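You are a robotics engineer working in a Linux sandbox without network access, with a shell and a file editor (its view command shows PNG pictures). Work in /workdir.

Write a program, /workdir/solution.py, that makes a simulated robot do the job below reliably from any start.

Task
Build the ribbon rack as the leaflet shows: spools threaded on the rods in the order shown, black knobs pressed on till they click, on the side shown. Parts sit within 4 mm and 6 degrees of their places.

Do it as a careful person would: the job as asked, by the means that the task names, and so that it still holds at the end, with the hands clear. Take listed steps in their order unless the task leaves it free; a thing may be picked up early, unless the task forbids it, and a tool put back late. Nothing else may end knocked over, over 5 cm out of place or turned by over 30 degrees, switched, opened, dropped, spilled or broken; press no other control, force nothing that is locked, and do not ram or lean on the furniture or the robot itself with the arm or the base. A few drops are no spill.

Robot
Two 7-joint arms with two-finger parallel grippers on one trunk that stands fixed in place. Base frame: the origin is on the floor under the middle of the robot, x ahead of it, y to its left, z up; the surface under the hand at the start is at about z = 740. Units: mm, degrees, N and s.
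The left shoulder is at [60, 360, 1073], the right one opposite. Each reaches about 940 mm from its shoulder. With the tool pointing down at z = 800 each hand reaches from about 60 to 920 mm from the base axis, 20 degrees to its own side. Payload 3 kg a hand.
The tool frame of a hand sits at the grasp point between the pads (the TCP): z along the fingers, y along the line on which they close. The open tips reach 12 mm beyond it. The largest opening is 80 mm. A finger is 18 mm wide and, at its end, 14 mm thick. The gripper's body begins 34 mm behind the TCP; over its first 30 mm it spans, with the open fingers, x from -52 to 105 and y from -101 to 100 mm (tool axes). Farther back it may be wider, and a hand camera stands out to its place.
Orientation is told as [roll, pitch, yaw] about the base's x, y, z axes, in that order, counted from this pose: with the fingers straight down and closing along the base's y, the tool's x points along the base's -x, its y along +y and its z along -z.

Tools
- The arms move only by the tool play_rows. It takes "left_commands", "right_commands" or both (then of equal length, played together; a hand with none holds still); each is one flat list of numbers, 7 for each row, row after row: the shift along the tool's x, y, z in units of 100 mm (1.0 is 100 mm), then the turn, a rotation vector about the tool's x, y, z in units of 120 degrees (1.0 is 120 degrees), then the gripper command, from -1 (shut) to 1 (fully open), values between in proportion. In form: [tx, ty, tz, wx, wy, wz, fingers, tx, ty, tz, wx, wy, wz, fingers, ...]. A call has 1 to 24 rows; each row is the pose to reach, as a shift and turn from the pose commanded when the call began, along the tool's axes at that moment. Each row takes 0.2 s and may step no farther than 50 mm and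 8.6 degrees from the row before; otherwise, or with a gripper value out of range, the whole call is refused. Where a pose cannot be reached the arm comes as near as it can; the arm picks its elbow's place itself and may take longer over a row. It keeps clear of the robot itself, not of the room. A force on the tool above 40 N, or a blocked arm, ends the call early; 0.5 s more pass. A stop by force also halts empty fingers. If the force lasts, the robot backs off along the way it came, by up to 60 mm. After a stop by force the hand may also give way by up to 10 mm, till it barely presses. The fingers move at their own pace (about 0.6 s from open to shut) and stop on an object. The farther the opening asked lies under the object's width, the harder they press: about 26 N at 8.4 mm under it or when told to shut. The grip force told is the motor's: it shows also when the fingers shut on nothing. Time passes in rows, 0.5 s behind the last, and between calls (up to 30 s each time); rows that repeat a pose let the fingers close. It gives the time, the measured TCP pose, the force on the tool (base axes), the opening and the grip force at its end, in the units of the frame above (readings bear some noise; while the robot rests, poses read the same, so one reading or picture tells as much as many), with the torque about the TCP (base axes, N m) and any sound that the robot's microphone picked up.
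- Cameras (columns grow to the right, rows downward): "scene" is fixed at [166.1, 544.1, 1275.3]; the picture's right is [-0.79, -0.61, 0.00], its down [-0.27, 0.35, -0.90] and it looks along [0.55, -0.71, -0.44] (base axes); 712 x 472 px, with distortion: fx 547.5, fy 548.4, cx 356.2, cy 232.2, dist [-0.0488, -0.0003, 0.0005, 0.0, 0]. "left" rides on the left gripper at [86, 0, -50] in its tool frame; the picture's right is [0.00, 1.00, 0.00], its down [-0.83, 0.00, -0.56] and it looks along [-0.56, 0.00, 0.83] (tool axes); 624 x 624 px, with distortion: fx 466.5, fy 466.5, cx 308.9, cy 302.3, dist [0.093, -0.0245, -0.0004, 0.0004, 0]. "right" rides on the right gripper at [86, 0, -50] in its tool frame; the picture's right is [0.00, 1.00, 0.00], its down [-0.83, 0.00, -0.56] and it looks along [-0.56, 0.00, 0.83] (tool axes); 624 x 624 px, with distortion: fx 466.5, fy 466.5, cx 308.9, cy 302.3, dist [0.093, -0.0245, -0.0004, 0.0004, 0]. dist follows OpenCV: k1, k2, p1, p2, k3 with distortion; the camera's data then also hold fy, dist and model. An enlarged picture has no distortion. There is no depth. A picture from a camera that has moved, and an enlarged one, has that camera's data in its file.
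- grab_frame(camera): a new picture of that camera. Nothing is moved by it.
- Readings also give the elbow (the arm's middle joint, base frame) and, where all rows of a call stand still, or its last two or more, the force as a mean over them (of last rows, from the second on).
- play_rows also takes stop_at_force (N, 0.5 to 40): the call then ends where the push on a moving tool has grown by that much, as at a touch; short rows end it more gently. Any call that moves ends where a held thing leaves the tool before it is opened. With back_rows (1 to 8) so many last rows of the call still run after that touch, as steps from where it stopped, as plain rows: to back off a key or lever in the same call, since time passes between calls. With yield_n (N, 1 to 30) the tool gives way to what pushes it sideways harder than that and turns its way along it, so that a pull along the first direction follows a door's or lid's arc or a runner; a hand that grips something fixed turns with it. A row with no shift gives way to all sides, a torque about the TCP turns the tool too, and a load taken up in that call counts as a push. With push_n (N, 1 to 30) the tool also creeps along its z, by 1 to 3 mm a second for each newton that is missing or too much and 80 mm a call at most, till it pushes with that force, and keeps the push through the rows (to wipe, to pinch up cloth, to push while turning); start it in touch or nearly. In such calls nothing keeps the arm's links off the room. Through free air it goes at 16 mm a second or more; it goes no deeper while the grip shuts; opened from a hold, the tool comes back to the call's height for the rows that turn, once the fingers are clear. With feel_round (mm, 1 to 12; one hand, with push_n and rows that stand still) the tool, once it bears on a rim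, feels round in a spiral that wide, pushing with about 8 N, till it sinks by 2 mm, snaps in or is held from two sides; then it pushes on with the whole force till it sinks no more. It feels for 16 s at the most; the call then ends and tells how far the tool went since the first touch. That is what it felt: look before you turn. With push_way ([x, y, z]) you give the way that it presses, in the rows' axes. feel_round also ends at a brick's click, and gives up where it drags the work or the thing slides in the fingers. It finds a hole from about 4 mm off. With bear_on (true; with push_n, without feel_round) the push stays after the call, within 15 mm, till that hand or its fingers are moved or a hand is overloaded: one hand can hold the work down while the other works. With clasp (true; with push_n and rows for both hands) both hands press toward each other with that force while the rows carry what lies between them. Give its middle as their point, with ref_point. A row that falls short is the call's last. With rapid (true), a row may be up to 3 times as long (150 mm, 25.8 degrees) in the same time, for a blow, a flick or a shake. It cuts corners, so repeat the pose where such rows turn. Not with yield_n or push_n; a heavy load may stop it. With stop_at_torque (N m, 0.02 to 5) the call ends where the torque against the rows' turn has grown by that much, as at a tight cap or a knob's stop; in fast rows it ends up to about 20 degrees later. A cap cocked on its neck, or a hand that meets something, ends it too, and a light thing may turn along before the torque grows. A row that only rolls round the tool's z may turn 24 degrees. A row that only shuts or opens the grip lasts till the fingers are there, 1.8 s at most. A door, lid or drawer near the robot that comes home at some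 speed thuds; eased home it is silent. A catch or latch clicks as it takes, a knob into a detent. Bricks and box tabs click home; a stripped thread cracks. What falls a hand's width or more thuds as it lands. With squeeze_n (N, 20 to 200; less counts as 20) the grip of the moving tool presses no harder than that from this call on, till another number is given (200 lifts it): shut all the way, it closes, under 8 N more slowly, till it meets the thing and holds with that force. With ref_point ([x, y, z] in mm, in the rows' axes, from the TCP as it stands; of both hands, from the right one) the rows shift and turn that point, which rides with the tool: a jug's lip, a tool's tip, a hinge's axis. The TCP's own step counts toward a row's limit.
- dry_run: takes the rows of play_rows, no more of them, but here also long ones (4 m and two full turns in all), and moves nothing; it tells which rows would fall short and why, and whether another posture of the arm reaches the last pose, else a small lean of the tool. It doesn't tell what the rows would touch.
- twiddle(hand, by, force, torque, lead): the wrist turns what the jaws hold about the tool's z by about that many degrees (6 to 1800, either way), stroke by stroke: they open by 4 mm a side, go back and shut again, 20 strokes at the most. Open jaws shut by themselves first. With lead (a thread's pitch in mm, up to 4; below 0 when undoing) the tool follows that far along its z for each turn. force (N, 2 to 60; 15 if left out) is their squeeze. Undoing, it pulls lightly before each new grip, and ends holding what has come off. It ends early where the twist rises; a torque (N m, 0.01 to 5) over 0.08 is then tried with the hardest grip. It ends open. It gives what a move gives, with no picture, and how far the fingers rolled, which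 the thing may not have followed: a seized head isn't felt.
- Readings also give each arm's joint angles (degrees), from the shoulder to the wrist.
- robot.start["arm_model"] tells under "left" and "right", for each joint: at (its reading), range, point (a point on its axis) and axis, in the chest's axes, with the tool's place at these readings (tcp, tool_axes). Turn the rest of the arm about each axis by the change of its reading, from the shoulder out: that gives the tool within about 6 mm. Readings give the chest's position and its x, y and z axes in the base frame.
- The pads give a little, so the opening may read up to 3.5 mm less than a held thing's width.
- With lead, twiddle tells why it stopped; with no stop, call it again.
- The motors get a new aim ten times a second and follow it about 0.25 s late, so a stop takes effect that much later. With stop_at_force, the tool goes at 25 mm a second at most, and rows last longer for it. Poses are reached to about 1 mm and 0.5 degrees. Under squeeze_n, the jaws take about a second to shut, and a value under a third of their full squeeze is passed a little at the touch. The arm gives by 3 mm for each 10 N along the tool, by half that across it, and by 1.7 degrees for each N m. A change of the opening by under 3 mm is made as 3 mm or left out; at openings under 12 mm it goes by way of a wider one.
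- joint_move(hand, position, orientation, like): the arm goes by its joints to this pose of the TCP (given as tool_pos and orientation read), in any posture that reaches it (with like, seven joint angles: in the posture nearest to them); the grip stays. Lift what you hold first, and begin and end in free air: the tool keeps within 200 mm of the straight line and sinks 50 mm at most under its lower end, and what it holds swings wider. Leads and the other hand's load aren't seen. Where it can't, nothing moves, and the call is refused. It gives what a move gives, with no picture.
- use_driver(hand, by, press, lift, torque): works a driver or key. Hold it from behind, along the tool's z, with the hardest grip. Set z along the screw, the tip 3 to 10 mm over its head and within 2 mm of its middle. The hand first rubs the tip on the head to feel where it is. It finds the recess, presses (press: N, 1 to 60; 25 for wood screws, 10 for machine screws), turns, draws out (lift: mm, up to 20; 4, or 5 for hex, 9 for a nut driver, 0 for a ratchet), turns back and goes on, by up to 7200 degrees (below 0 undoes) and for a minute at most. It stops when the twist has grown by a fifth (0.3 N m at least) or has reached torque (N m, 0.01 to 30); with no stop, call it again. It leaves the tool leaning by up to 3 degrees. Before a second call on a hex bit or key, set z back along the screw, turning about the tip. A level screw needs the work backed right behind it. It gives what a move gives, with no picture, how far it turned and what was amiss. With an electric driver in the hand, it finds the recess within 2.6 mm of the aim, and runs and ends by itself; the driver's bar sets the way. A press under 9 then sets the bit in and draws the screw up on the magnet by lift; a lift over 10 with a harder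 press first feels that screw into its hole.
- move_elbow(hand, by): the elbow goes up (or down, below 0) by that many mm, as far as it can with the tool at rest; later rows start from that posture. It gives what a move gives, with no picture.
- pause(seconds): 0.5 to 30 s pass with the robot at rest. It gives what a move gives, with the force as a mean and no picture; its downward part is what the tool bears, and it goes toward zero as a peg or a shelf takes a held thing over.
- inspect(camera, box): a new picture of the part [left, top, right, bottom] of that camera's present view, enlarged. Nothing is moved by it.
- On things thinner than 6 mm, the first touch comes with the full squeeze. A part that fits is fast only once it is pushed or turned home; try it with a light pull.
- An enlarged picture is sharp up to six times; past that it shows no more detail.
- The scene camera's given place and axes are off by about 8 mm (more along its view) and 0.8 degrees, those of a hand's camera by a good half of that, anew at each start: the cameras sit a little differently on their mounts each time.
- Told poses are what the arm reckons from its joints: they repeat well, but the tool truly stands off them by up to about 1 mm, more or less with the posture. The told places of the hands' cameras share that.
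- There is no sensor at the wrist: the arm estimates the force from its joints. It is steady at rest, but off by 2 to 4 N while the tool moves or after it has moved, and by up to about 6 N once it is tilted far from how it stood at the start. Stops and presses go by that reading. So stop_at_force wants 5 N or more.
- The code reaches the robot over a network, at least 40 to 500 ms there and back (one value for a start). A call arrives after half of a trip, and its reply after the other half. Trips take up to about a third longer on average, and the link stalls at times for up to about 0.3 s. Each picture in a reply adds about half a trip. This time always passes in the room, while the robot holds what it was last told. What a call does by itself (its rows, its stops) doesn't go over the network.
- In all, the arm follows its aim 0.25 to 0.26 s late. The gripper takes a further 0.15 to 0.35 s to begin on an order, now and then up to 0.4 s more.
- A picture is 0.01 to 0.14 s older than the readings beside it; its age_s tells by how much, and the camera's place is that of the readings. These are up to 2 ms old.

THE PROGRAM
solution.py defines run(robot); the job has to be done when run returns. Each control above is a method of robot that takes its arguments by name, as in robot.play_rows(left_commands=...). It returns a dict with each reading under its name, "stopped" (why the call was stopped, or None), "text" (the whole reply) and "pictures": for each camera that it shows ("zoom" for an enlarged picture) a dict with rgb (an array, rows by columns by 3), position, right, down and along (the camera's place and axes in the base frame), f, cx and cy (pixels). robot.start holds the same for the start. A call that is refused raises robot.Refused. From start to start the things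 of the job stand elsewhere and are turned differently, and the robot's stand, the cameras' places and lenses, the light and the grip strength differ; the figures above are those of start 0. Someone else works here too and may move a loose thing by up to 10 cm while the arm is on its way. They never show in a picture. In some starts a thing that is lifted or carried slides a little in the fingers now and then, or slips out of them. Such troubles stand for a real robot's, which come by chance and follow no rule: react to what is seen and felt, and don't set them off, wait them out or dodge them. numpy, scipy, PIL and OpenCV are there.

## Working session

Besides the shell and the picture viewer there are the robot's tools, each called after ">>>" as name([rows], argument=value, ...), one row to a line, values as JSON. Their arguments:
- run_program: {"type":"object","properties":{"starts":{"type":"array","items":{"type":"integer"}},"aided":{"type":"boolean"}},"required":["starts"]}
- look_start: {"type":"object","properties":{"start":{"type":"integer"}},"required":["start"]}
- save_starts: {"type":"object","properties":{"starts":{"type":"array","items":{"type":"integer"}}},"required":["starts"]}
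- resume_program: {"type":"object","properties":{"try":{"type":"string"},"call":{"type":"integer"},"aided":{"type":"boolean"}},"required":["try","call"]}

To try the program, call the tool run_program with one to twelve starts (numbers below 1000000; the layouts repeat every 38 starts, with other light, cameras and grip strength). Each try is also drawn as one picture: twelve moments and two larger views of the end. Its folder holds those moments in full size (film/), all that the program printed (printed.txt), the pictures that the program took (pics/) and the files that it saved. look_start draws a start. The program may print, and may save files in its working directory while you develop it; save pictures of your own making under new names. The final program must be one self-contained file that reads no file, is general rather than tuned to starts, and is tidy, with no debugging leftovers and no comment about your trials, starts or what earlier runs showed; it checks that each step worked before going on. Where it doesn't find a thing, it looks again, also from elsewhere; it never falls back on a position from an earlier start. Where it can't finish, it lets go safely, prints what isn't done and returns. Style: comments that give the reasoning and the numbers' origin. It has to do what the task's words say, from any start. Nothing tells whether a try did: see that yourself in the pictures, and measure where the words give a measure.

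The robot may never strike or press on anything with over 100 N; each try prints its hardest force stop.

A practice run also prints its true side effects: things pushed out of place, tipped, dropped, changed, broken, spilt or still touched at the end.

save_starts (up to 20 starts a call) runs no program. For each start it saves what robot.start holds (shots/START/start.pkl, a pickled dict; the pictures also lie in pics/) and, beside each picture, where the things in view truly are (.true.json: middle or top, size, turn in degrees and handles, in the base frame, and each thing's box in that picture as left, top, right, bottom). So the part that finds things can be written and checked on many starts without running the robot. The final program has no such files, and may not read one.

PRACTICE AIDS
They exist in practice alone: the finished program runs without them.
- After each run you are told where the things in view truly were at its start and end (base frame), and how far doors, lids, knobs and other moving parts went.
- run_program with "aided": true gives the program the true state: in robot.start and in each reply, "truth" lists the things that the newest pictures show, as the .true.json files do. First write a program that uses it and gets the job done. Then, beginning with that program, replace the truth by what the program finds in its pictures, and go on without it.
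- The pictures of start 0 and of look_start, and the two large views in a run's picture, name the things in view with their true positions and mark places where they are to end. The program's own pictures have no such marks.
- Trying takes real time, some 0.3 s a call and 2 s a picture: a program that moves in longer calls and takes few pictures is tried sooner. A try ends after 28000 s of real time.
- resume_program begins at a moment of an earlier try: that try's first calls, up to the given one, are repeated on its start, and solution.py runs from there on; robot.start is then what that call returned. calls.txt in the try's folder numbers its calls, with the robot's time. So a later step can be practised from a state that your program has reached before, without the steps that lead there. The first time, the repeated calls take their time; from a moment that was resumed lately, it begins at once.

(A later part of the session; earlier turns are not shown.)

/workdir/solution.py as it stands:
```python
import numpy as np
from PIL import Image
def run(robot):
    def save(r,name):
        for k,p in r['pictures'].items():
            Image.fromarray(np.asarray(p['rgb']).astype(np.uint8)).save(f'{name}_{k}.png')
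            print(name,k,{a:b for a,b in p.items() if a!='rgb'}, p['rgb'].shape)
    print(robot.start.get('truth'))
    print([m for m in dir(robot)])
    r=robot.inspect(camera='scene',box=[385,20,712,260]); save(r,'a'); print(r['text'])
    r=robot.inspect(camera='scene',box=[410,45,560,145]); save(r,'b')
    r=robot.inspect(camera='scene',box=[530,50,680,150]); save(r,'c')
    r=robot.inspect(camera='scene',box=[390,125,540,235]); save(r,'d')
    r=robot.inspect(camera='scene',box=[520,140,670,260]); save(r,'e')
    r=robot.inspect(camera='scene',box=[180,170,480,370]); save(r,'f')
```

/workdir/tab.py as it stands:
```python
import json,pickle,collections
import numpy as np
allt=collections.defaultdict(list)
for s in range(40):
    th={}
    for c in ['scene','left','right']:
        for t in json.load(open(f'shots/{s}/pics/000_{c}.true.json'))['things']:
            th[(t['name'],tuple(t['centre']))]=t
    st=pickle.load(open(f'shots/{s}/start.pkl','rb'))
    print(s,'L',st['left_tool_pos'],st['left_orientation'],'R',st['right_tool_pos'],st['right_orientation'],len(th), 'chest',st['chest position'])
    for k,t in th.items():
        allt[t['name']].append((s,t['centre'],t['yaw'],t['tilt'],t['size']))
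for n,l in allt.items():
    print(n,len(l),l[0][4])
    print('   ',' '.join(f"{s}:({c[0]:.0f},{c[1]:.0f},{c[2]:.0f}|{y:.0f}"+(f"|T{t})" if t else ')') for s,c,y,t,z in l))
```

View /workdir/v/sc0.png

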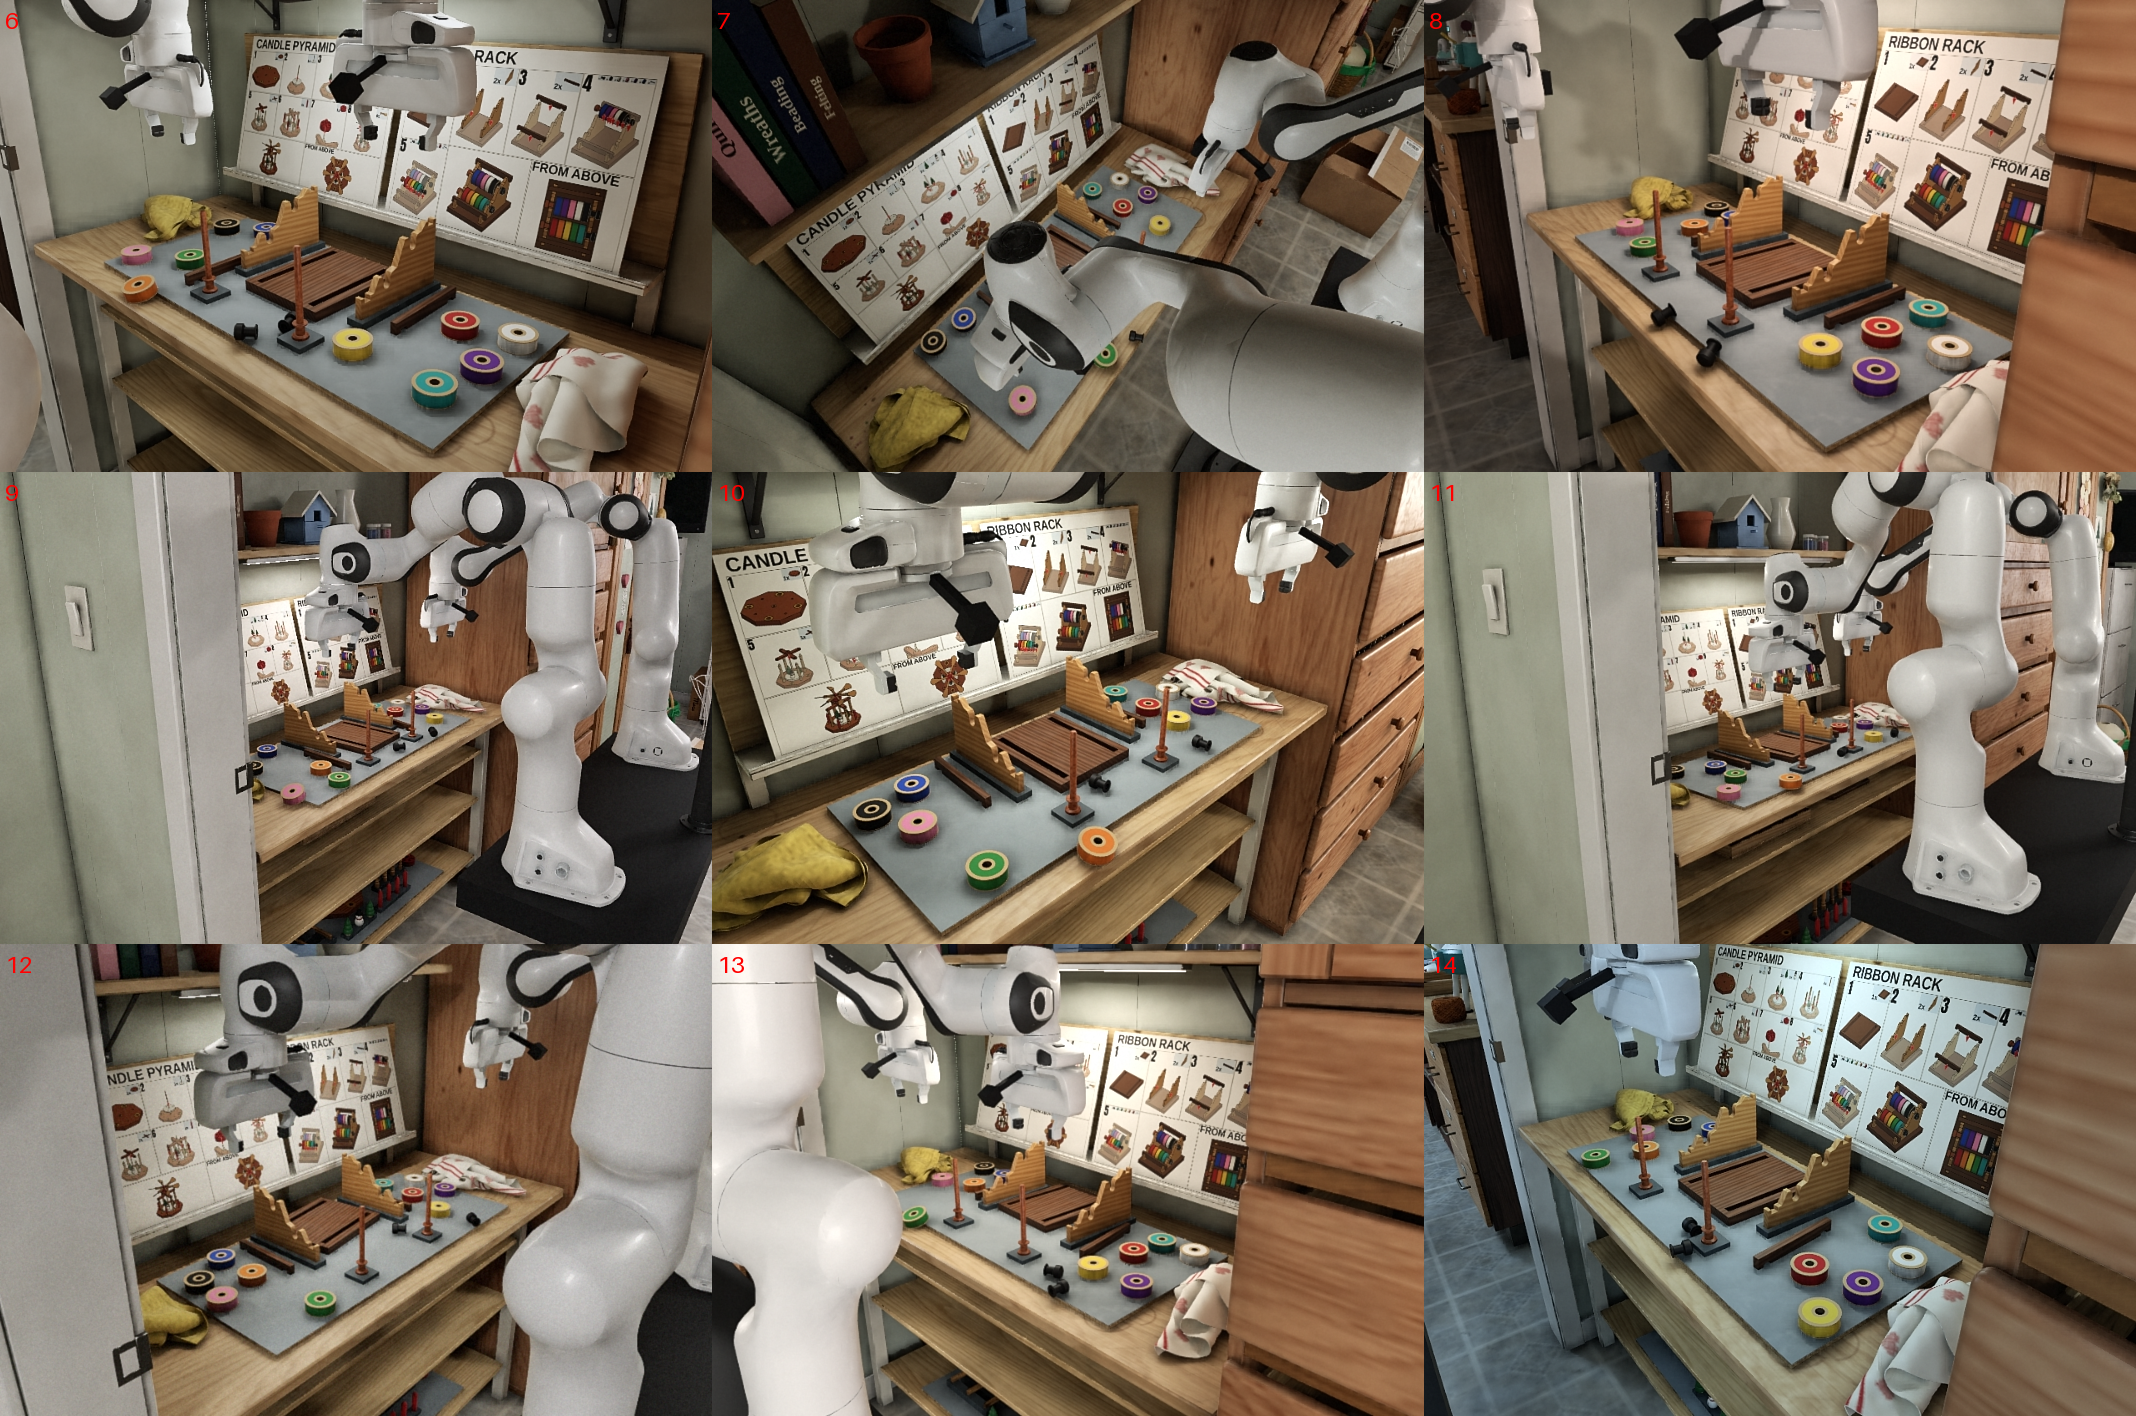

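View /workdir/v/sc1.png

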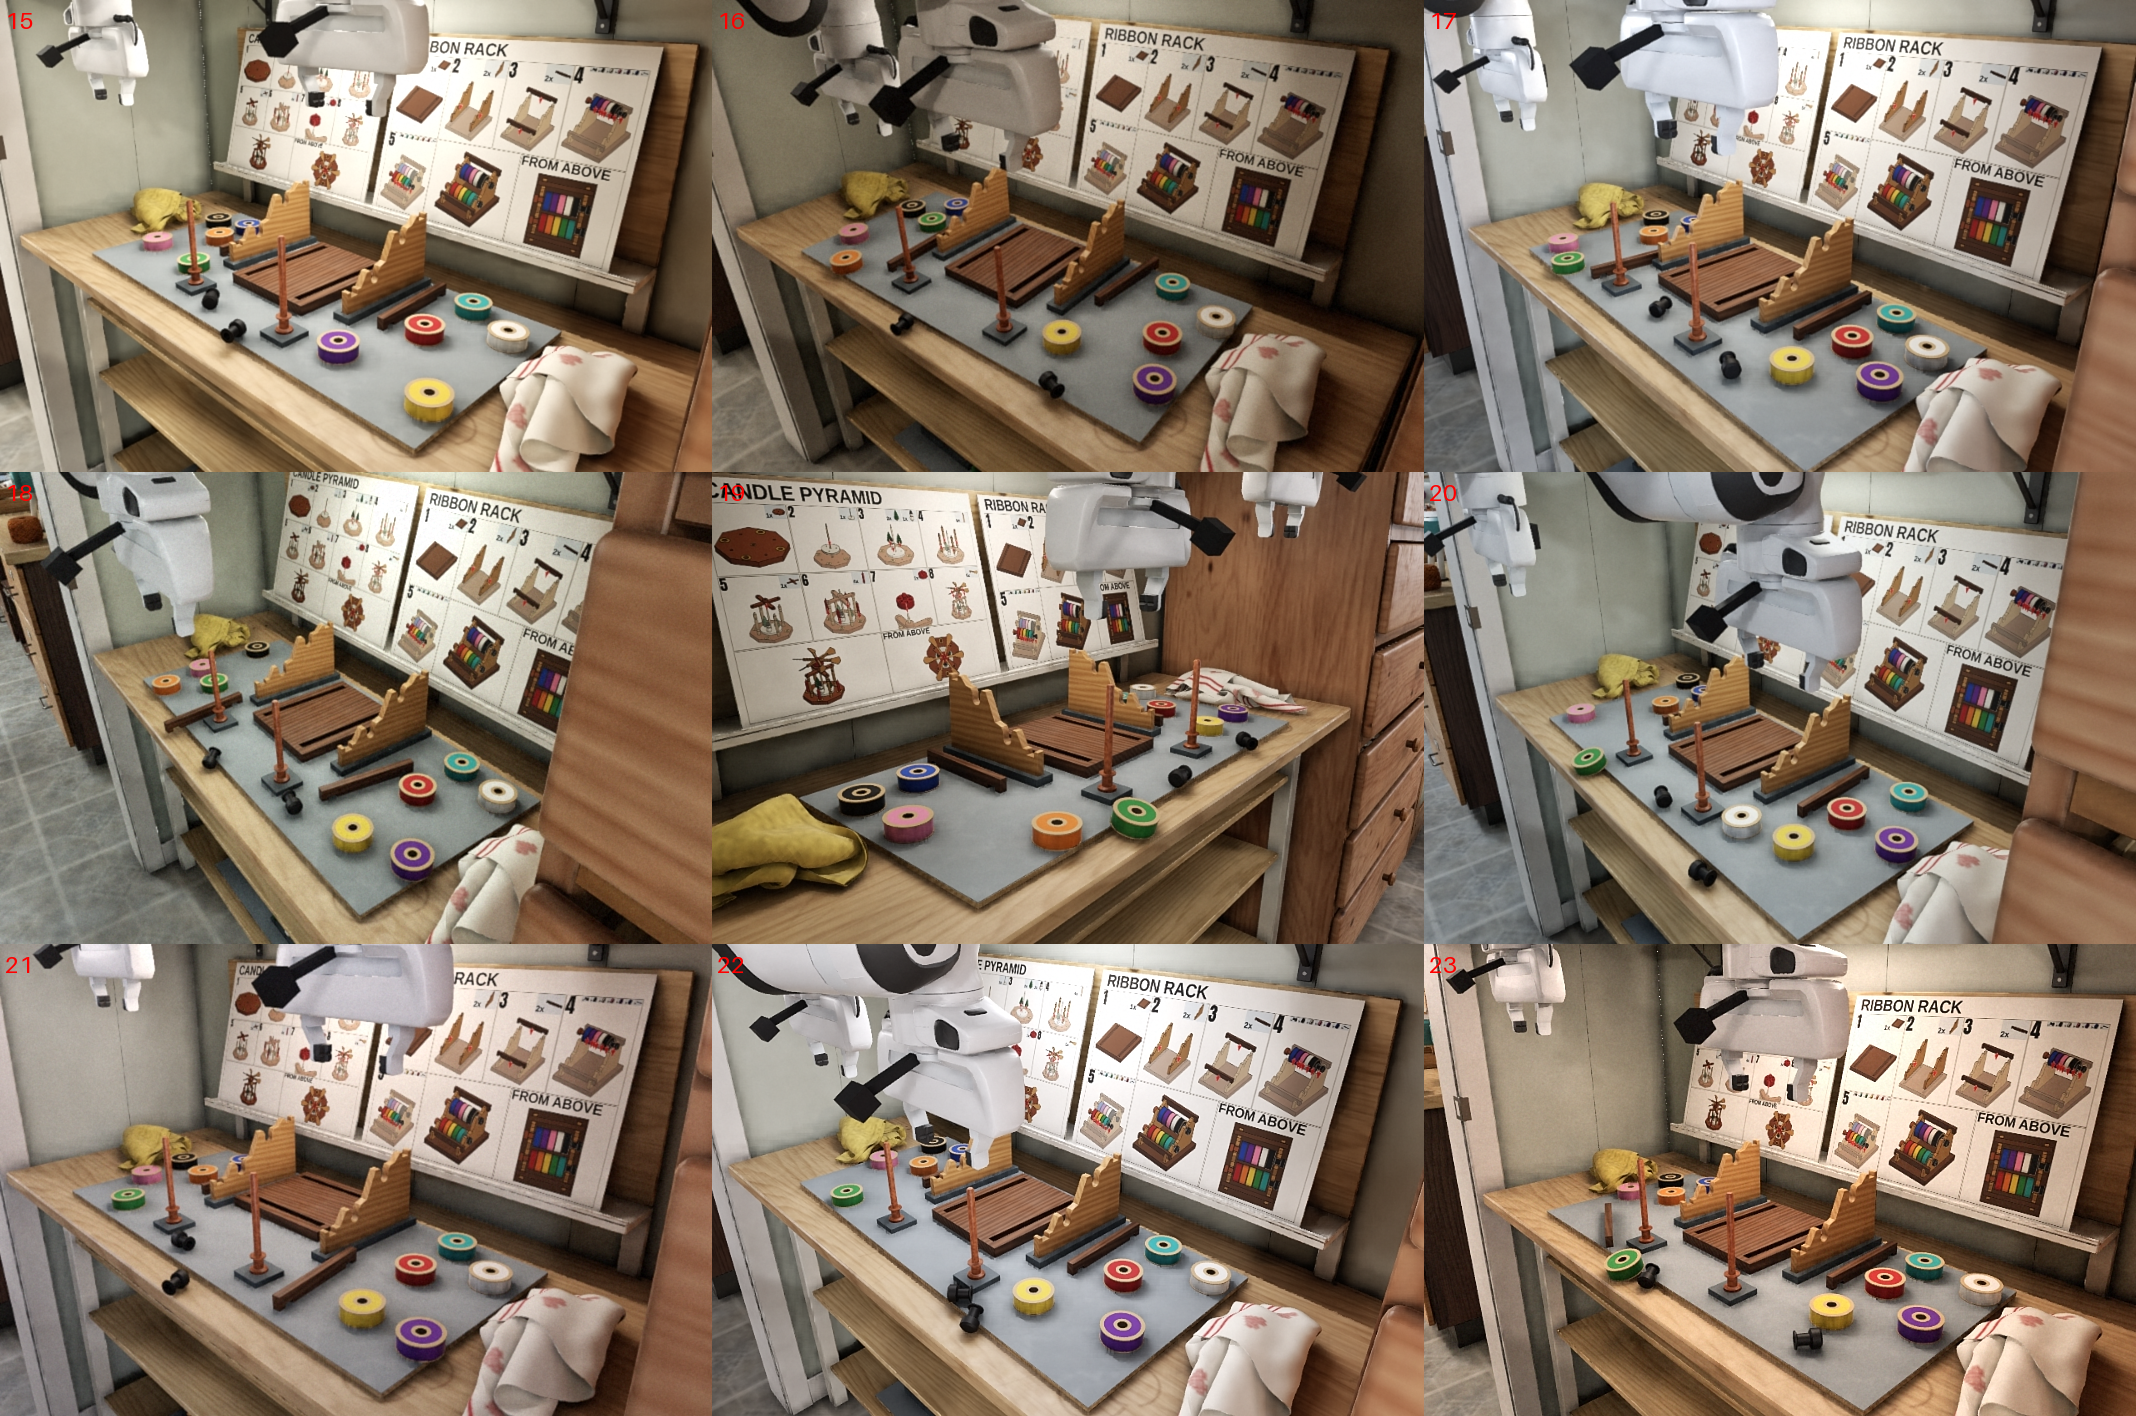

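View /workdir/v/sc2.png

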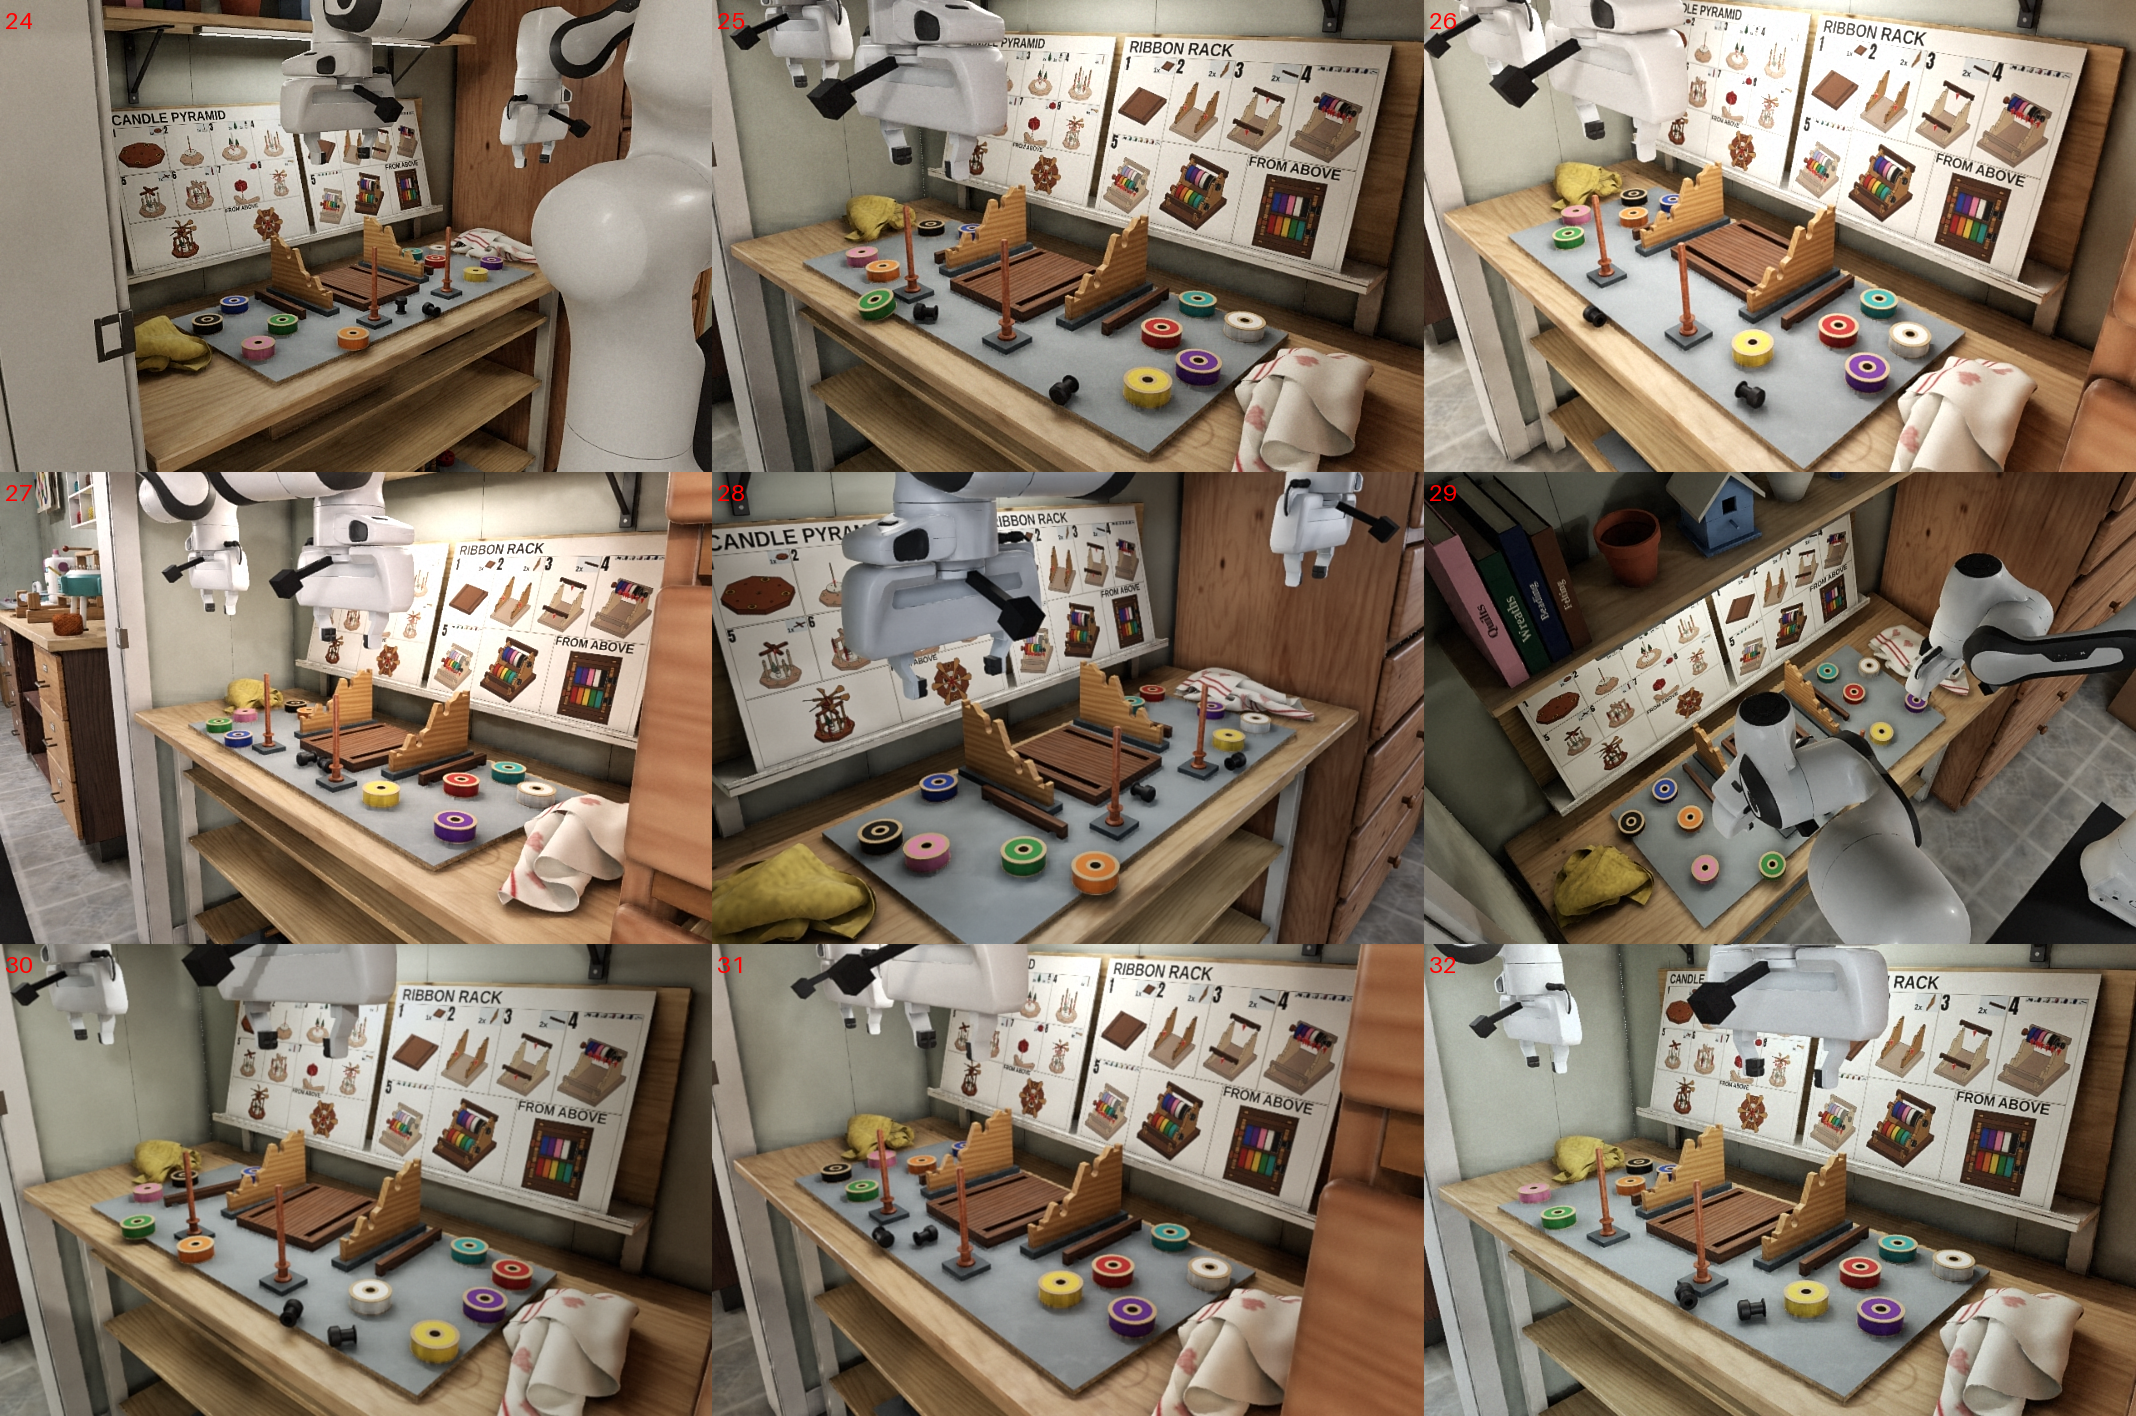

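```bash
cd /workdir
cat > base.py <<'E'
import numpy as np, time, pickle, os
from scipy.spatial.transform import Rotation as Rot
R0=np.diag([-1.,1.,-1.])
def rpy(r,p,y): return Rot.from_euler('xyz',[r,p,y],degrees=True).as_matrix()@R0
def hand_R(yaw,tilt=0.): # tilt>0: fingers lean toward tool -x (away from camera)
    return rpy(0,-tilt,yaw)
class Arm:
    def __init__(s,robot,side):
        s.robot,s.side=robot,side; s.r=robot.start; s.g=1.0
        s.p,s.R=s.meas()
    def meas(s): return np.array(s.r[s.side+'_tool_pos']),rpy(*s.r[s.side+'_orientation'])
    def go(s,p,R=None,g=None,step=40,ang=7.5,hold=1,**kw):
        p=np.array(p,float); R=s.R if R is None else R
        if g is not None: s.g=g
        while True:
            d=s.R.T@(p-s.p); w=Rot.from_matrix(s.R.T@R).as_rotvec()
            n=max(1,int(np.ceil(max(np.linalg.norm(d)/step,np.degrees(np.linalg.norm(w))/ang))))
            m=min(n,24-hold)
            rows=[[*(d*k/n/100),*(np.degrees(w)*k/n/120),s.g] for k in range(1,m+1)]
            rows+=[rows[-1]]*hold
            t=time.time()
            s.r=s.robot.play_rows(**{s.side+'_commands':[float(v) for r in rows for v in r]},**kw)
            s.p=s.p+s.R@d*m/n; s.R=s.R@Rot.from_rotvec(w*m/n).as_matrix()
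            mp,mR=s.meas()
            print(s.side,'t',s.r['t'],'real %.1f'%(time.time()-t),'err',np.round(mp-s.p,2),np.round(np.degrees(Rot.from_matrix(mR@s.R.T).as_rotvec()),2),'F',s.r[s.side+'_force'],'gap',s.r[s.side+'_finger_gap'],s.r[s.side+'_grasp_force'],s.r['stopped'],list(s.r['pictures']),s.r[s.side+'_joint angles'])
            if s.r['stopped']:
                print(s.r['text']); s.p,s.R=mp,mR; break
            if m==n: break
        return s.r
def dump(name,r):
    pickle.dump({k:(dict(v) if k=='pictures' else v) for k,v in r.items()},open(name+'.pkl','wb'))
E
cat base.py > solution.py; cat >> solution.py <<'E'
def run(robot):
    print(os.getcwd(), os.listdir('.'), os.path.exists('/workdir/base.py'))
    L,R=Arm(robot,'left'),Arm(robot,'right')
    r=L.go([450,400,1050]); print(r['text']); print(type(r),type(r['pictures']))
    k=0
    for p,yaw,tilt in [([700,-43,1000],0,-20),([700,-43,1000],90,-20),([700,-43,1000],-90,-20),([640,-100,960],0,0),([640,-300,900],0,0),([640,-300,900],90,0),([700,-300,900],-90,0)]:
        r=R.go(p,hand_R(yaw,tilt))
        t=time.time(); dump(f'p{k}',r); k+=1; print('dump',time.time()-t)
        if 'right' in r['pictures']:
            c=r['pictures']['right']; mp,mR=R.meas(); print('cam in tool',mR.T@(c['position']-mp),mR.T@c['along'],mR.T@c['right'], 'cmd',R.R.T@(c['position']-R.p))
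    t=time.time(); r=robot.grab_frame(camera='right'); print(time.time()-t,r['text'],list(r))
    t=time.time(); r=robot.inspect(camera='right',box=[200,200,400,400]); print(time.time()-t,r['text'],list(r))
    t=time.time(); r=robot.pause(seconds=0.5); print(time.time()-t,r['text'],list(r))
    t=time.time(); r=robot.joint_move(hand='right',position=[600,-200,1000],orientation=[0,0,0]); print(time.time()-t,r['text'],list(r))
    t=time.time(); r=robot.dry_run(right_commands=[-3,0,0,0,0,0,1]); print(time.time()-t,r['text'],list(r))
E
```

```text
(no output)
```

>>> run_program(starts=[2], aided=true)

```text
start 2: the program ran to its end; ended at 37 s after 15 calls; force stops 0; side effects: none; picture: runs/005_start2/film.png
truly, at the start (base frame, mm): ribbon rack base middle [765.0, -43.0, 758.0], turned -89.0 degrees; notched rack side middle [788.0, 95.0, 811.0], turned -89.0 degrees; cross rail middle [793.0, 147.0, 759.0], turned -1.0 degrees; ribbon rod middle [609.0, 65.0, 822.0], turned -89.0 degrees; small red ribbon spool middle [760.0, -301.0, 759.0], turned -89.0 degrees; small orange ribbon spool middle [715.0, 222.0, 759.0], turned 9.0 degrees; small yellow ribbon spool middle [633.0, -276.0, 759.0], turned 94.0 degrees; small green ribbon spool middle [610.0, 184.0, 759.0], turned 49.0 degrees; small teal ribbon spool middle [854.0, -300.0, 759.0], turned -89.0 degrees; notched rack side middle [792.0, -181.0, 811.0], turned -89.0 degrees; cross rail middle [797.0, -233.0, 759.0], turned 3.0 degrees; ribbon rod middle [611.0, -155.0, 822.0], turned -89.0 degrees; small blue ribbon spool middle [848.0, 216.0, 759.0], turned -89.0 degrees; small purple ribbon spool middle [650.0, -360.0, 759.0], turned 175.0 degrees; small pink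 ribbon spool middle [620.0, 286.0, 759.0], turned 92.0 degrees; small white ribbon spool middle [738.0, -389.0, 759.0], turned 124.0 degrees
truly, at the end (base frame, mm): ribbon rack base middle [765.0, -43.0, 758.0], turned -89.0 degrees; notched rack side middle [788.0, 95.0, 811.0], turned -89.0 degrees; cross rail middle [793.0, 147.0, 759.0], turned -1.0 degrees; ribbon rod middle [609.0, 65.0, 822.0], turned -89.0 degrees; small red ribbon spool middle [760.0, -301.0, 759.0], turned -89.0 degrees; small orange ribbon spool middle [715.0, 222.0, 759.0], turned 9.0 degrees; small yellow ribbon spool middle [633.0, -276.0, 759.0], turned 94.0 degrees; small green ribbon spool middle [610.0, 184.0, 759.0], turned 49.0 degrees; small teal ribbon spool middle [854.0, -300.0, 759.0], turned -89.0 degrees; notched rack side middle [792.0, -181.0, 811.0], turned -89.0 degrees; cross rail middle [797.0, -233.0, 759.0], turned 3.0 degrees; ribbon rod middle [611.0, -155.0, 822.0], turned -89.0 degrees; small blue ribbon spool middle [848.0, 216.0, 759.0], turned -89.0 degrees; small purple ribbon spool middle [650.0, -360.0, 759.0], turned 175.0 degrees; small pink ribbon spool middle [620.0, 286.0, 759.0], turned 92.0 degrees; small white ribbon spool middle [738.0, -389.0, 759.0], turned 124.0 degrees
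7 t: 33.9
left_tool_pos: [450.2, 399.9, 1050.1]
left_orientation: [0.0, 0.0, 0.0]
left_force: [-0.9, -0.8, 0.0]
left_mean force: [-0.87, -0.83, 0.04]
left_wrist_torque: [0.22, -0.17, 0.2]
left_finger_gap: 79.9
left_grasp_force: 0.0
left_joint angles: [5.5, -26.4, -10.9, 148.3, -5.7, 57.8, -1.3]
left_elbow: [-6.0, 382.1, 1392.0]
right_tool_pos: [699.7, -300.5, 900.2]
right_orientation: [-0.1, 0.1, -90.0]
right_force: [-0.1, 0.4, -0.9]
right_mean force: [-0.08, 0.34, -0.91]
right_wrist_torque: [-0.04, -0.07, 0.16]
right_finger_gap: 79.9
right_grasp_force: 0.1
right_joint angles: [18.1, 28.6, -14.0, 105.8, 9.2, 46.8, 89.5]
right_elbow: [277.0, -309.9, 1312.1]
chest position: [-0.1, 0.2, 1073.1]
chest axes: [[1.0, 0.0, 0.0], [0.0, 1.0, 0.0], [0.0, 0.0, 1.0]] ['stopped', 'text', 't', 'left_tool_pos', 'left_orientation', 'left_force', 'left_mean force', 'left_wrist_torque', 'left_finger_gap', 'left_grasp_force', 'left_joint angles', 'left_elbow', 'right_tool_pos', 'right_orientation', 'right_force', 'right_mean force', 'right_wrist_torque', 'right_finger_gap', 'right_grasp_force', 'right_joint angles', 'right_elbow', 'chest position', 'chest axes', 'truth', 'pictures']
1.5936872959136963 t: 36.6
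left_tool_pos: [450.1, 400.0, 1050.1]
left_orientation: [0.0, 0.0, 0.0]
left_force: [-1.4, -0.7, -0.4]
left_wrist_torque: [0.2, -0.2, 0.09]
left_finger_gap: 79.9
left_grasp_force: 0.1
left_joint angles: [5.5, -26.4, -10.9, 148.3, -5.7, 57.8, -1.3]
left_elbow: [-6.0, 382.1, 1392.0]
right_tool_pos: [599.8, -200.3, 1000.0]
right_orientation: [0.1, -0.1, 0.1]
right_force: [2.8, -0.5, -0.4]
right_wrist_torque: [0.08, 0.3, -0.04]
right_finger_gap: 79.9
right_grasp_force: 0.0
right_joint angles: [3.0, 7.2, 13.8, 120.8, -2.1, 52.2, 17.8]
right_elbow: [177.8, -334.0, 1376.9]
chest position: [-0.1, 0.2, 1073.1]
chest axes: [[1.0, 0.0, 0.0], [0.0, 1.0, 0.0], [0.0, 0.0, 1.0]] ['stopped', 'text', 't', 'left_tool_pos', 'left_orientation', 'left_force', 'left_wrist_torque', 'left_finger_gap', 'left_grasp_force', 'left_joint angles', 'left_elbow', 'right_tool_pos', 'right_orientation', 'right_force', 'right_wrist_torque', 'right_finger_gap', 'right_grasp_force', 'right_joint angles', 'right_elbow', 'chest position', 'chest axes', 'truth', 'pictures']
0.6149022579193115 right hand would fall short: row 1 (row 1: the arm is stretched; short by 61.0 mm and 0.0 degrees; no clear posture reaches the last pose from here) ['stopped', 'text', 'right hand would fall short', 'truth', 'pictures']
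```

```bash
cd /workdir; d=$(ls -d runs/* | tail -1); ls $d $d/pics; cat $d/printed.txt | cut -c1-330
```

```text
runs/005_start2:
calls.txt
film
film.png
p0.pkl
p1.pkl
p2.pkl
p3.pkl
p4.pkl
p5.pkl
p6.pkl
pics
printed.txt
solution.py

runs/005_start2/pics:
000_left.json
000_left.png
000_right.json
000_right.png
000_scene.json
000_scene.png
015_right.json
015_right.png
016_zoom.json
016_zoom.png
/workdir/runs/005_start2 ['.link', 'solution.py', 'printed.txt', 'pics'] True
left t 2.4 real 1.4 err [0.1 0.  0.3] [0. 0. 0.] F [-0.9, -0.7, -0.1] gap 79.9 0.1 None [] [5.5, -26.5, -10.9, 148.3, -5.7, 57.9, -1.2]
t: 2.4
left_tool_pos: [450.1, 400.0, 1050.3]
left_orientation: [0.0, 0.0, 0.0]
left_force: [-0.9, -0.7, -0.1]
left_wrist_torque: [0.0, 0.04, 0.33]
left_finger_gap: 79.9
left_grasp_force: 0.1
left_joint angles: [5.5, -26.5, -10.9, 148.3, -5.7, 57.9, -1.2]
left_elbow: [-7.1, 382.0, 1392.0]
right_tool_pos: [527.6, -264.5, 1078.1]
right_orientation: [0.0, 0.0, 0.0]
right_force: [-1.1, -0.6, -2.4]
right_wrist_torque: [0.01, -0.24, -0.12]
right_finger_gap: 79.9
right_grasp_force: 0.1
right_joint angles: [6.6, -12.3, 4.6, 131.3, 1.1, 61.0, 10.6]
right_elbow: [72.1, -352.0, 1398.9]
left joints allow a turn about the tool's z of: [250.0, -170.0]
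chest position: [-0.1, 0.2, 1073.1]
chest axes: [[1.0, 0.0001, 0.0], [-0.0001, 1.0, 0.0], [0.0, 0.0, 1.0]]
<class 'dict'> <class 'dict'>
right t 5.2 real 1.6 err [-0.9  0.  -0.8] [-0.09  0.1   0.03] F [0.4, -1.2, -2.0] gap 79.9 0.1 None [] [19.1, 53.4, 10.5, 45.7, 0.5, 99.5, 26.7]
dump 0.00011849403381347656
right t 8.6 real 2.3 err [-0.3  0.1  0.2] [-0.1   0.28 -0.1 ] F [1.4, -0.8, -0.5] gap 79.9 0.0 None [] [22.2, 42.7, 13.9, 65.8, -26.0, 85.0, -51.3]
dump 0.00015616416931152344
right t 14.2 real 3.3 err [0.1 0.  0.6] [ 0. -0. -0.] F [-0.2, -1.2, -0.8] gap 79.9 0.0 None [] [20.8, 30.5, 1.8, 88.0, 21.8, 58.2, 93.8]
right t 15.5 real 1.0 err [ 0.1 -0.3  0.2] [ 0. -0.  0.] F [-0.8, 1.9, -2.3] gap 79.9 0.0 None [] [22.1, 29.1, 0.7, 90.8, 22.5, 54.3, 100.4]
dump 0.00020122528076171875
right t 19.1 real 2.1 err [ 0.  -0.4  0.2] [-0.1 -0.2  0.1] F [-0.7, 0.1, -0.1] gap 79.9 0.0 None [] [17.8, 21.7, 6.9, 106.2, -3.5, 52.1, 26.2]
dump 0.0001304149627685547
right t 21.5 real 1.4 err [-0.2 -0.3  0.1] [-0.1 -0.2 -0. ] F [0.7, 0.8, -0.1] gap 79.9 0.2 None [] [4.3, 19.1, 1.6, 120.2, -1.0, 40.5, 6.6]
dump 0.000118255615234375
right t 24.9 real 2.2 err [-0.2  0.   0.1] [-0.1 -0.2  0. ] F [-0.9, 0.3, -2.2] gap 79.9 0.0 None [] [-8.8, 19.8, 15.0, 120.2, -8.0, 40.7, -78.7]
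dump 0.00022602081298828125
right t 30.5 real 3.2 err [-0.2  0.3  0.2] [0.09 0.11 0.  ] F [1.2, -0.1, -0.6] gap 79.9 0.1 None [] [17.1, 28.2, -12.7, 106.4, 8.3, 46.5, 82.6]
right t 31.7 real 0.9 err [-0.4 -0.4  0.1] [ 0.1  0.1 -0.1] F [-0.1, 0.3, -0.9] gap 79.9 0.0 None [] [18.2, 28.7, -14.0, 105.8, 9.3, 46.8, 89.5]
dump 0.00013756752014160156
0.8978774547576904 taken ['stopped', 'text', 'taken', 'truth', 'pictures']
0.7747113704681396 3.13 times; it has an f, cx and cy of its own ['stopped', 'text', '3.13 times; it has an f, cx and cy of its own', 'truth', 'pictures']
0.8245537281036377 t: 33.9
left_tool_pos: [450.2, 399.9, 1050.1]
left_orientation: [0.0, 0.0, 0.0]
left_force: [-0.9, -0.8, 0.0]
left_mean force: [-0.87, -0.83, 0.04]
left_wrist_torque: [0.22, -0.17, 0.2]
left_finger_gap: 79.9
left_grasp_force: 0.0
left_joint angles: [5.5, -26.4, -10.9, 148.3, -5.7, 57.8, -1.3]
left_elbow: [-6.0, 382.1, 1392.0]
right_tool_pos: [699.7, -300.5, 900.2]
right_orientation: [-0.1, 0.1, -90.0]
right_force: [-0.1, 0.4, -0.9]
right_mean force: [-0.08, 0.34, -0.91]
right_wrist_torque: [-0.04, -0.07, 0.16]
right_finger_gap: 79.9
right_grasp_force: 0.1
right_joint angles: [18.1, 28.6, -14.0, 105.8, 9.2, 46.8, 89.5]
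right_elbow: [277.0, -309.9, 1312.1]
chest position: [-0.1, 0.2, 1073.1]
chest axes: [[1.0, 0.0, 0.0], [0.0, 1.0, 0.0], [0.0, 0.0, 1.0]] ['stopped', 'text', 't', 'left_tool_pos', 'left_orientation', 'left_force', 'left_mean force', 'left_wrist_torque', 'left_finger_gap', 'left_grasp_force', 'left_joint angles', 'left_elbow', 'right_tool_pos', 'right_orientation', 'right_force', 'right_mean force', 'r
1.5936872959136963 t: 36.6
left_tool_pos: [450.1, 400.0, 1050.1]
left_orientation: [0.0, 0.0, 0.0]
left_force: [-1.4, -0.7, -0.4]
left_wrist_torque: [0.2, -0.2, 0.09]
left_finger_gap: 79.9
left_grasp_force: 0.1
left_joint angles: [5.5, -26.4, -10.9, 148.3, -5.7, 57.8, -1.3]
left_elbow: [-6.0, 382.1, 1392.0]
right_tool_pos: [599.8, -200.3, 1000.0]
right_orientation: [0.1, -0.1, 0.1]
right_force: [2.8, -0.5, -0.4]
right_wrist_torque: [0.08, 0.3, -0.04]
right_finger_gap: 79.9
right_grasp_force: 0.0
right_joint angles: [3.0, 7.2, 13.8, 120.8, -2.1, 52.2, 17.8]
right_elbow: [177.8, -334.0, 1376.9]
chest position: [-0.1, 0.2, 1073.1]
chest axes: [[1.0, 0.0, 0.0], [0.0, 1.0, 0.0], [0.0, 0.0, 1.0]] ['stopped', 'text', 't', 'left_tool_pos', 'left_orientation', 'left_force', 'left_wrist_torque', 'left_finger_gap', 'left_grasp_force', 'left_joint angles', 'left_elbow', 'right_tool_pos', 'right_orientation', 'right_force', 'right_wrist_torque', 'right_finger_gap',
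0.6149022579193115 right hand would fall short: row 1 (row 1: the arm is stretched; short by 61.0 mm and 0.0 degrees; no clear posture reaches the last pose from here) ['stopped', 'text', 'right hand would fall short', 'truth', 'pictures']
```

```bash
cd /workdir
cat > base.py <<'E'
import numpy as np, time, pickle, os
from scipy.spatial.transform import Rotation as Rot
R0=np.diag([-1.,1.,-1.])
LOG=open('log.txt','a',buffering=1)
def log(*a): print(*a,file=LOG)
def rpy(r,p,y): return Rot.from_euler('xyz',[r,p,y],degrees=True).as_matrix()@R0
def hand_R(yaw,tilt=0.): # tilt>0: fingers lean toward tool -x (away from camera)
    return rpy(0,-tilt,yaw)
class Arm:
    def __init__(s,robot,side):
        s.robot,s.side=robot,side; s.r=robot.start; s.g=1.0
        s.p,s.R=s.meas()
    def meas(s): return np.array(s.r[s.side+'_tool_pos']),rpy(*s.r[s.side+'_orientation'])
    def go(s,p=None,R=None,g=None,step=45,ang=8.3,hold=1,**kw):
        p=s.p if p is None else np.array(p,float); R=s.R if R is None else R
        if g is not None: s.g=g
        while True:
            d=s.R.T@(p-s.p); w=Rot.from_matrix(s.R.T@R).as_rotvec()
            n=max(1,int(np.ceil(max(np.linalg.norm(d)/step,np.degrees(np.linalg.norm(w))/ang))))
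            m=min(n,24-hold)
            rows=[[*(d*k/n/100),*(np.degrees(w)*k/n/120),s.g] for k in range(1,m+1)]
            rows+=[rows[-1]]*hold
            t=time.time()
            s.r=s.robot.play_rows(**{s.side+'_commands':[float(v) for r in rows for v in r]},**kw)
            s.p=s.p+s.R@d*m/n; s.R=s.R@Rot.from_rotvec(w*m/n).as_matrix()
            mp,mR=s.meas()
            log(s.side,'t',s.r['t'],'at',mp,'err',np.round(mp-s.p,2),np.round(np.degrees(Rot.from_matrix(mR@s.R.T).as_rotvec()),2),'F',s.r[s.side+'_force'],'gap',s.r[s.side+'_finger_gap'],s.r[s.side+'_grasp_force'],s.r['stopped'],s.r[s.side+'_joint angles'])
            if s.r['stopped']:
                log(s.r['text']); s.p,s.R=mp,mR; break
            if m==n: break
        return s.r
    def snap(s,name,box=None):
        r=s.robot.grab_frame(camera=s.side) if box is None else s.robot.inspect(camera=s.side,box=box)
        c=dict(list(r['pictures'].values())[0]); c['tool']=s.meas(); c['cmd']=(s.p,s.R); c['truth']=r.get('truth'); c['side']=s.side; c['q']=s.r[s.side+'_joint angles']; c['gap']=s.r[s.side+'_finger_gap']
        pickle.dump(c,open(name+'.pkl','wb')); return c
    def aim(s,pt,dist,yaw,tilt):
        R=hand_R(yaw,tilt); c=np.array(pt)-R@np.array([-.5616,0,.8274])*dist
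        return s.go(c-R@np.array([86,0,-50.]),R,hold=2)
E
cat > solution.py <<'E'
import sys; sys.path.insert(0,'/workdir')
from base import *
def run(robot):
    L,R=Arm(robot,'left'),Arm(robot,'right')
    L.go([450,400,1050])
    k=0
    def s(box=None):
        nonlocal k
        R.snap(f'p{k:02d}',box); k+=1
    for yaw,tilt in [(0,0),(0,-25),(70,-10),(-70,-10),(-150,15),(-60,10)]:
        R.aim([690,-330,769],230,yaw,tilt); s([0,0,624,624])
    s()
    R.go([600,-200,1000],hand_R(0))
    # base and sides
    for pt,d,yaw,tilt in [([765,-43,767],330,0,-10),([765,-43,767],330,90,0),([790,-181,820],260,90,30),([790,-181,820],260,70,10),([611,-155,830],250,60,30),([797,-233,760],220,90,15),([797,-233,760],220,90,-10)]:
        R.aim(pt,d,yaw,tilt); s([0,0,624,624])
    R.go([550,-200,1000],hand_R(0))
    R.aim([560,-43,760],260,0,-25); s([0,0,624,624])
    R.aim([560,-43,760],260,30,10); s([0,0,624,624])
E
```

```text
(no output)
```

>>> run_program(starts=[2], aided=true)

```text
start 2: the program ran to its end; ended at 55 s after 34 calls; force stops 0; side effects: none; picture: runs/006_start2/film.png
truly, at the start (base frame, mm): ribbon rack base middle [765.0, -43.0, 758.0], turned -89.0 degrees; notched rack side middle [788.0, 95.0, 811.0], turned -89.0 degrees; cross rail middle [793.0, 147.0, 759.0], turned -1.0 degrees; ribbon rod middle [609.0, 65.0, 822.0], turned -89.0 degrees; small red ribbon spool middle [760.0, -301.0, 759.0], turned -89.0 degrees; small orange ribbon spool middle [715.0, 222.0, 759.0], turned 9.0 degrees; small yellow ribbon spool middle [633.0, -276.0, 759.0], turned 94.0 degrees; small green ribbon spool middle [610.0, 184.0, 759.0], turned 49.0 degrees; small teal ribbon spool middle [854.0, -300.0, 759.0], turned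 -89.0 degrees; notched rack side middle [792.0, -181.0, 811.0], turned -89.0 degrees; cross rail middle [797.0, -233.0, 759.0], turned 3.0 degrees; ribbon rod middle [611.0, -155.0, 822.0], turned -89.0 degrees; small blue ribbon spool middle [848.0, 216.0, 759.0], turned -89.0 degrees; small purple ribbon spool middle [650.0, -360.0, 759.0], turned 175.0 degrees; small pink ribbon spool middle [620.0, 286.0, 759.0], turned 92.0 degrees; small white ribbon spool middle [738.0, -389.0, 759.0], turned 124.0 degrees
truly, at the end (base frame, mm): ribbon rack base middle [765.0, -43.0, 758.0], turned -89.0 degrees; notched rack side middle [788.0, 95.0, 811.0], turned -89.0 degrees; cross rail middle [793.0, 147.0, 759.0], turned -1.0 degrees; ribbon rod middle [609.0, 65.0, 822.0], turned -89.0 degrees; small red ribbon spool middle [760.0, -301.0, 759.0], turned -89.0 degrees; small orange ribbon spool middle [715.0, 222.0, 759.0], turned 9.0 degrees; small yellow ribbon spool middle [633.0, -276.0, 759.0], turned 94.0 degrees; small green ribbon spool middle [610.0, 184.0, 759.0], turned 49.0 degrees; small teal ribbon spool middle [854.0, -300.0, 759.0], turned -89.0 degrees; notched rack side middle [792.0, -181.0, 811.0], turned -89.0 degrees; cross rail middle [797.0, -233.0, 759.0], turned 3.0 degrees; ribbon rod middle [611.0, -155.0, 822.0], turned -89.0 degrees; small blue ribbon spool middle [848.0, 216.0, 759.0], turned -89.0 degrees; small purple ribbon spool middle [650.0, -360.0, 759.0], turned 175.0 degrees; small pink ribbon spool middle [620.0, 286.0, 759.0], turned 92.0 degrees; small white ribbon spool middle [738.0, -389.0, 759.0], turned 124.0 degrees
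```

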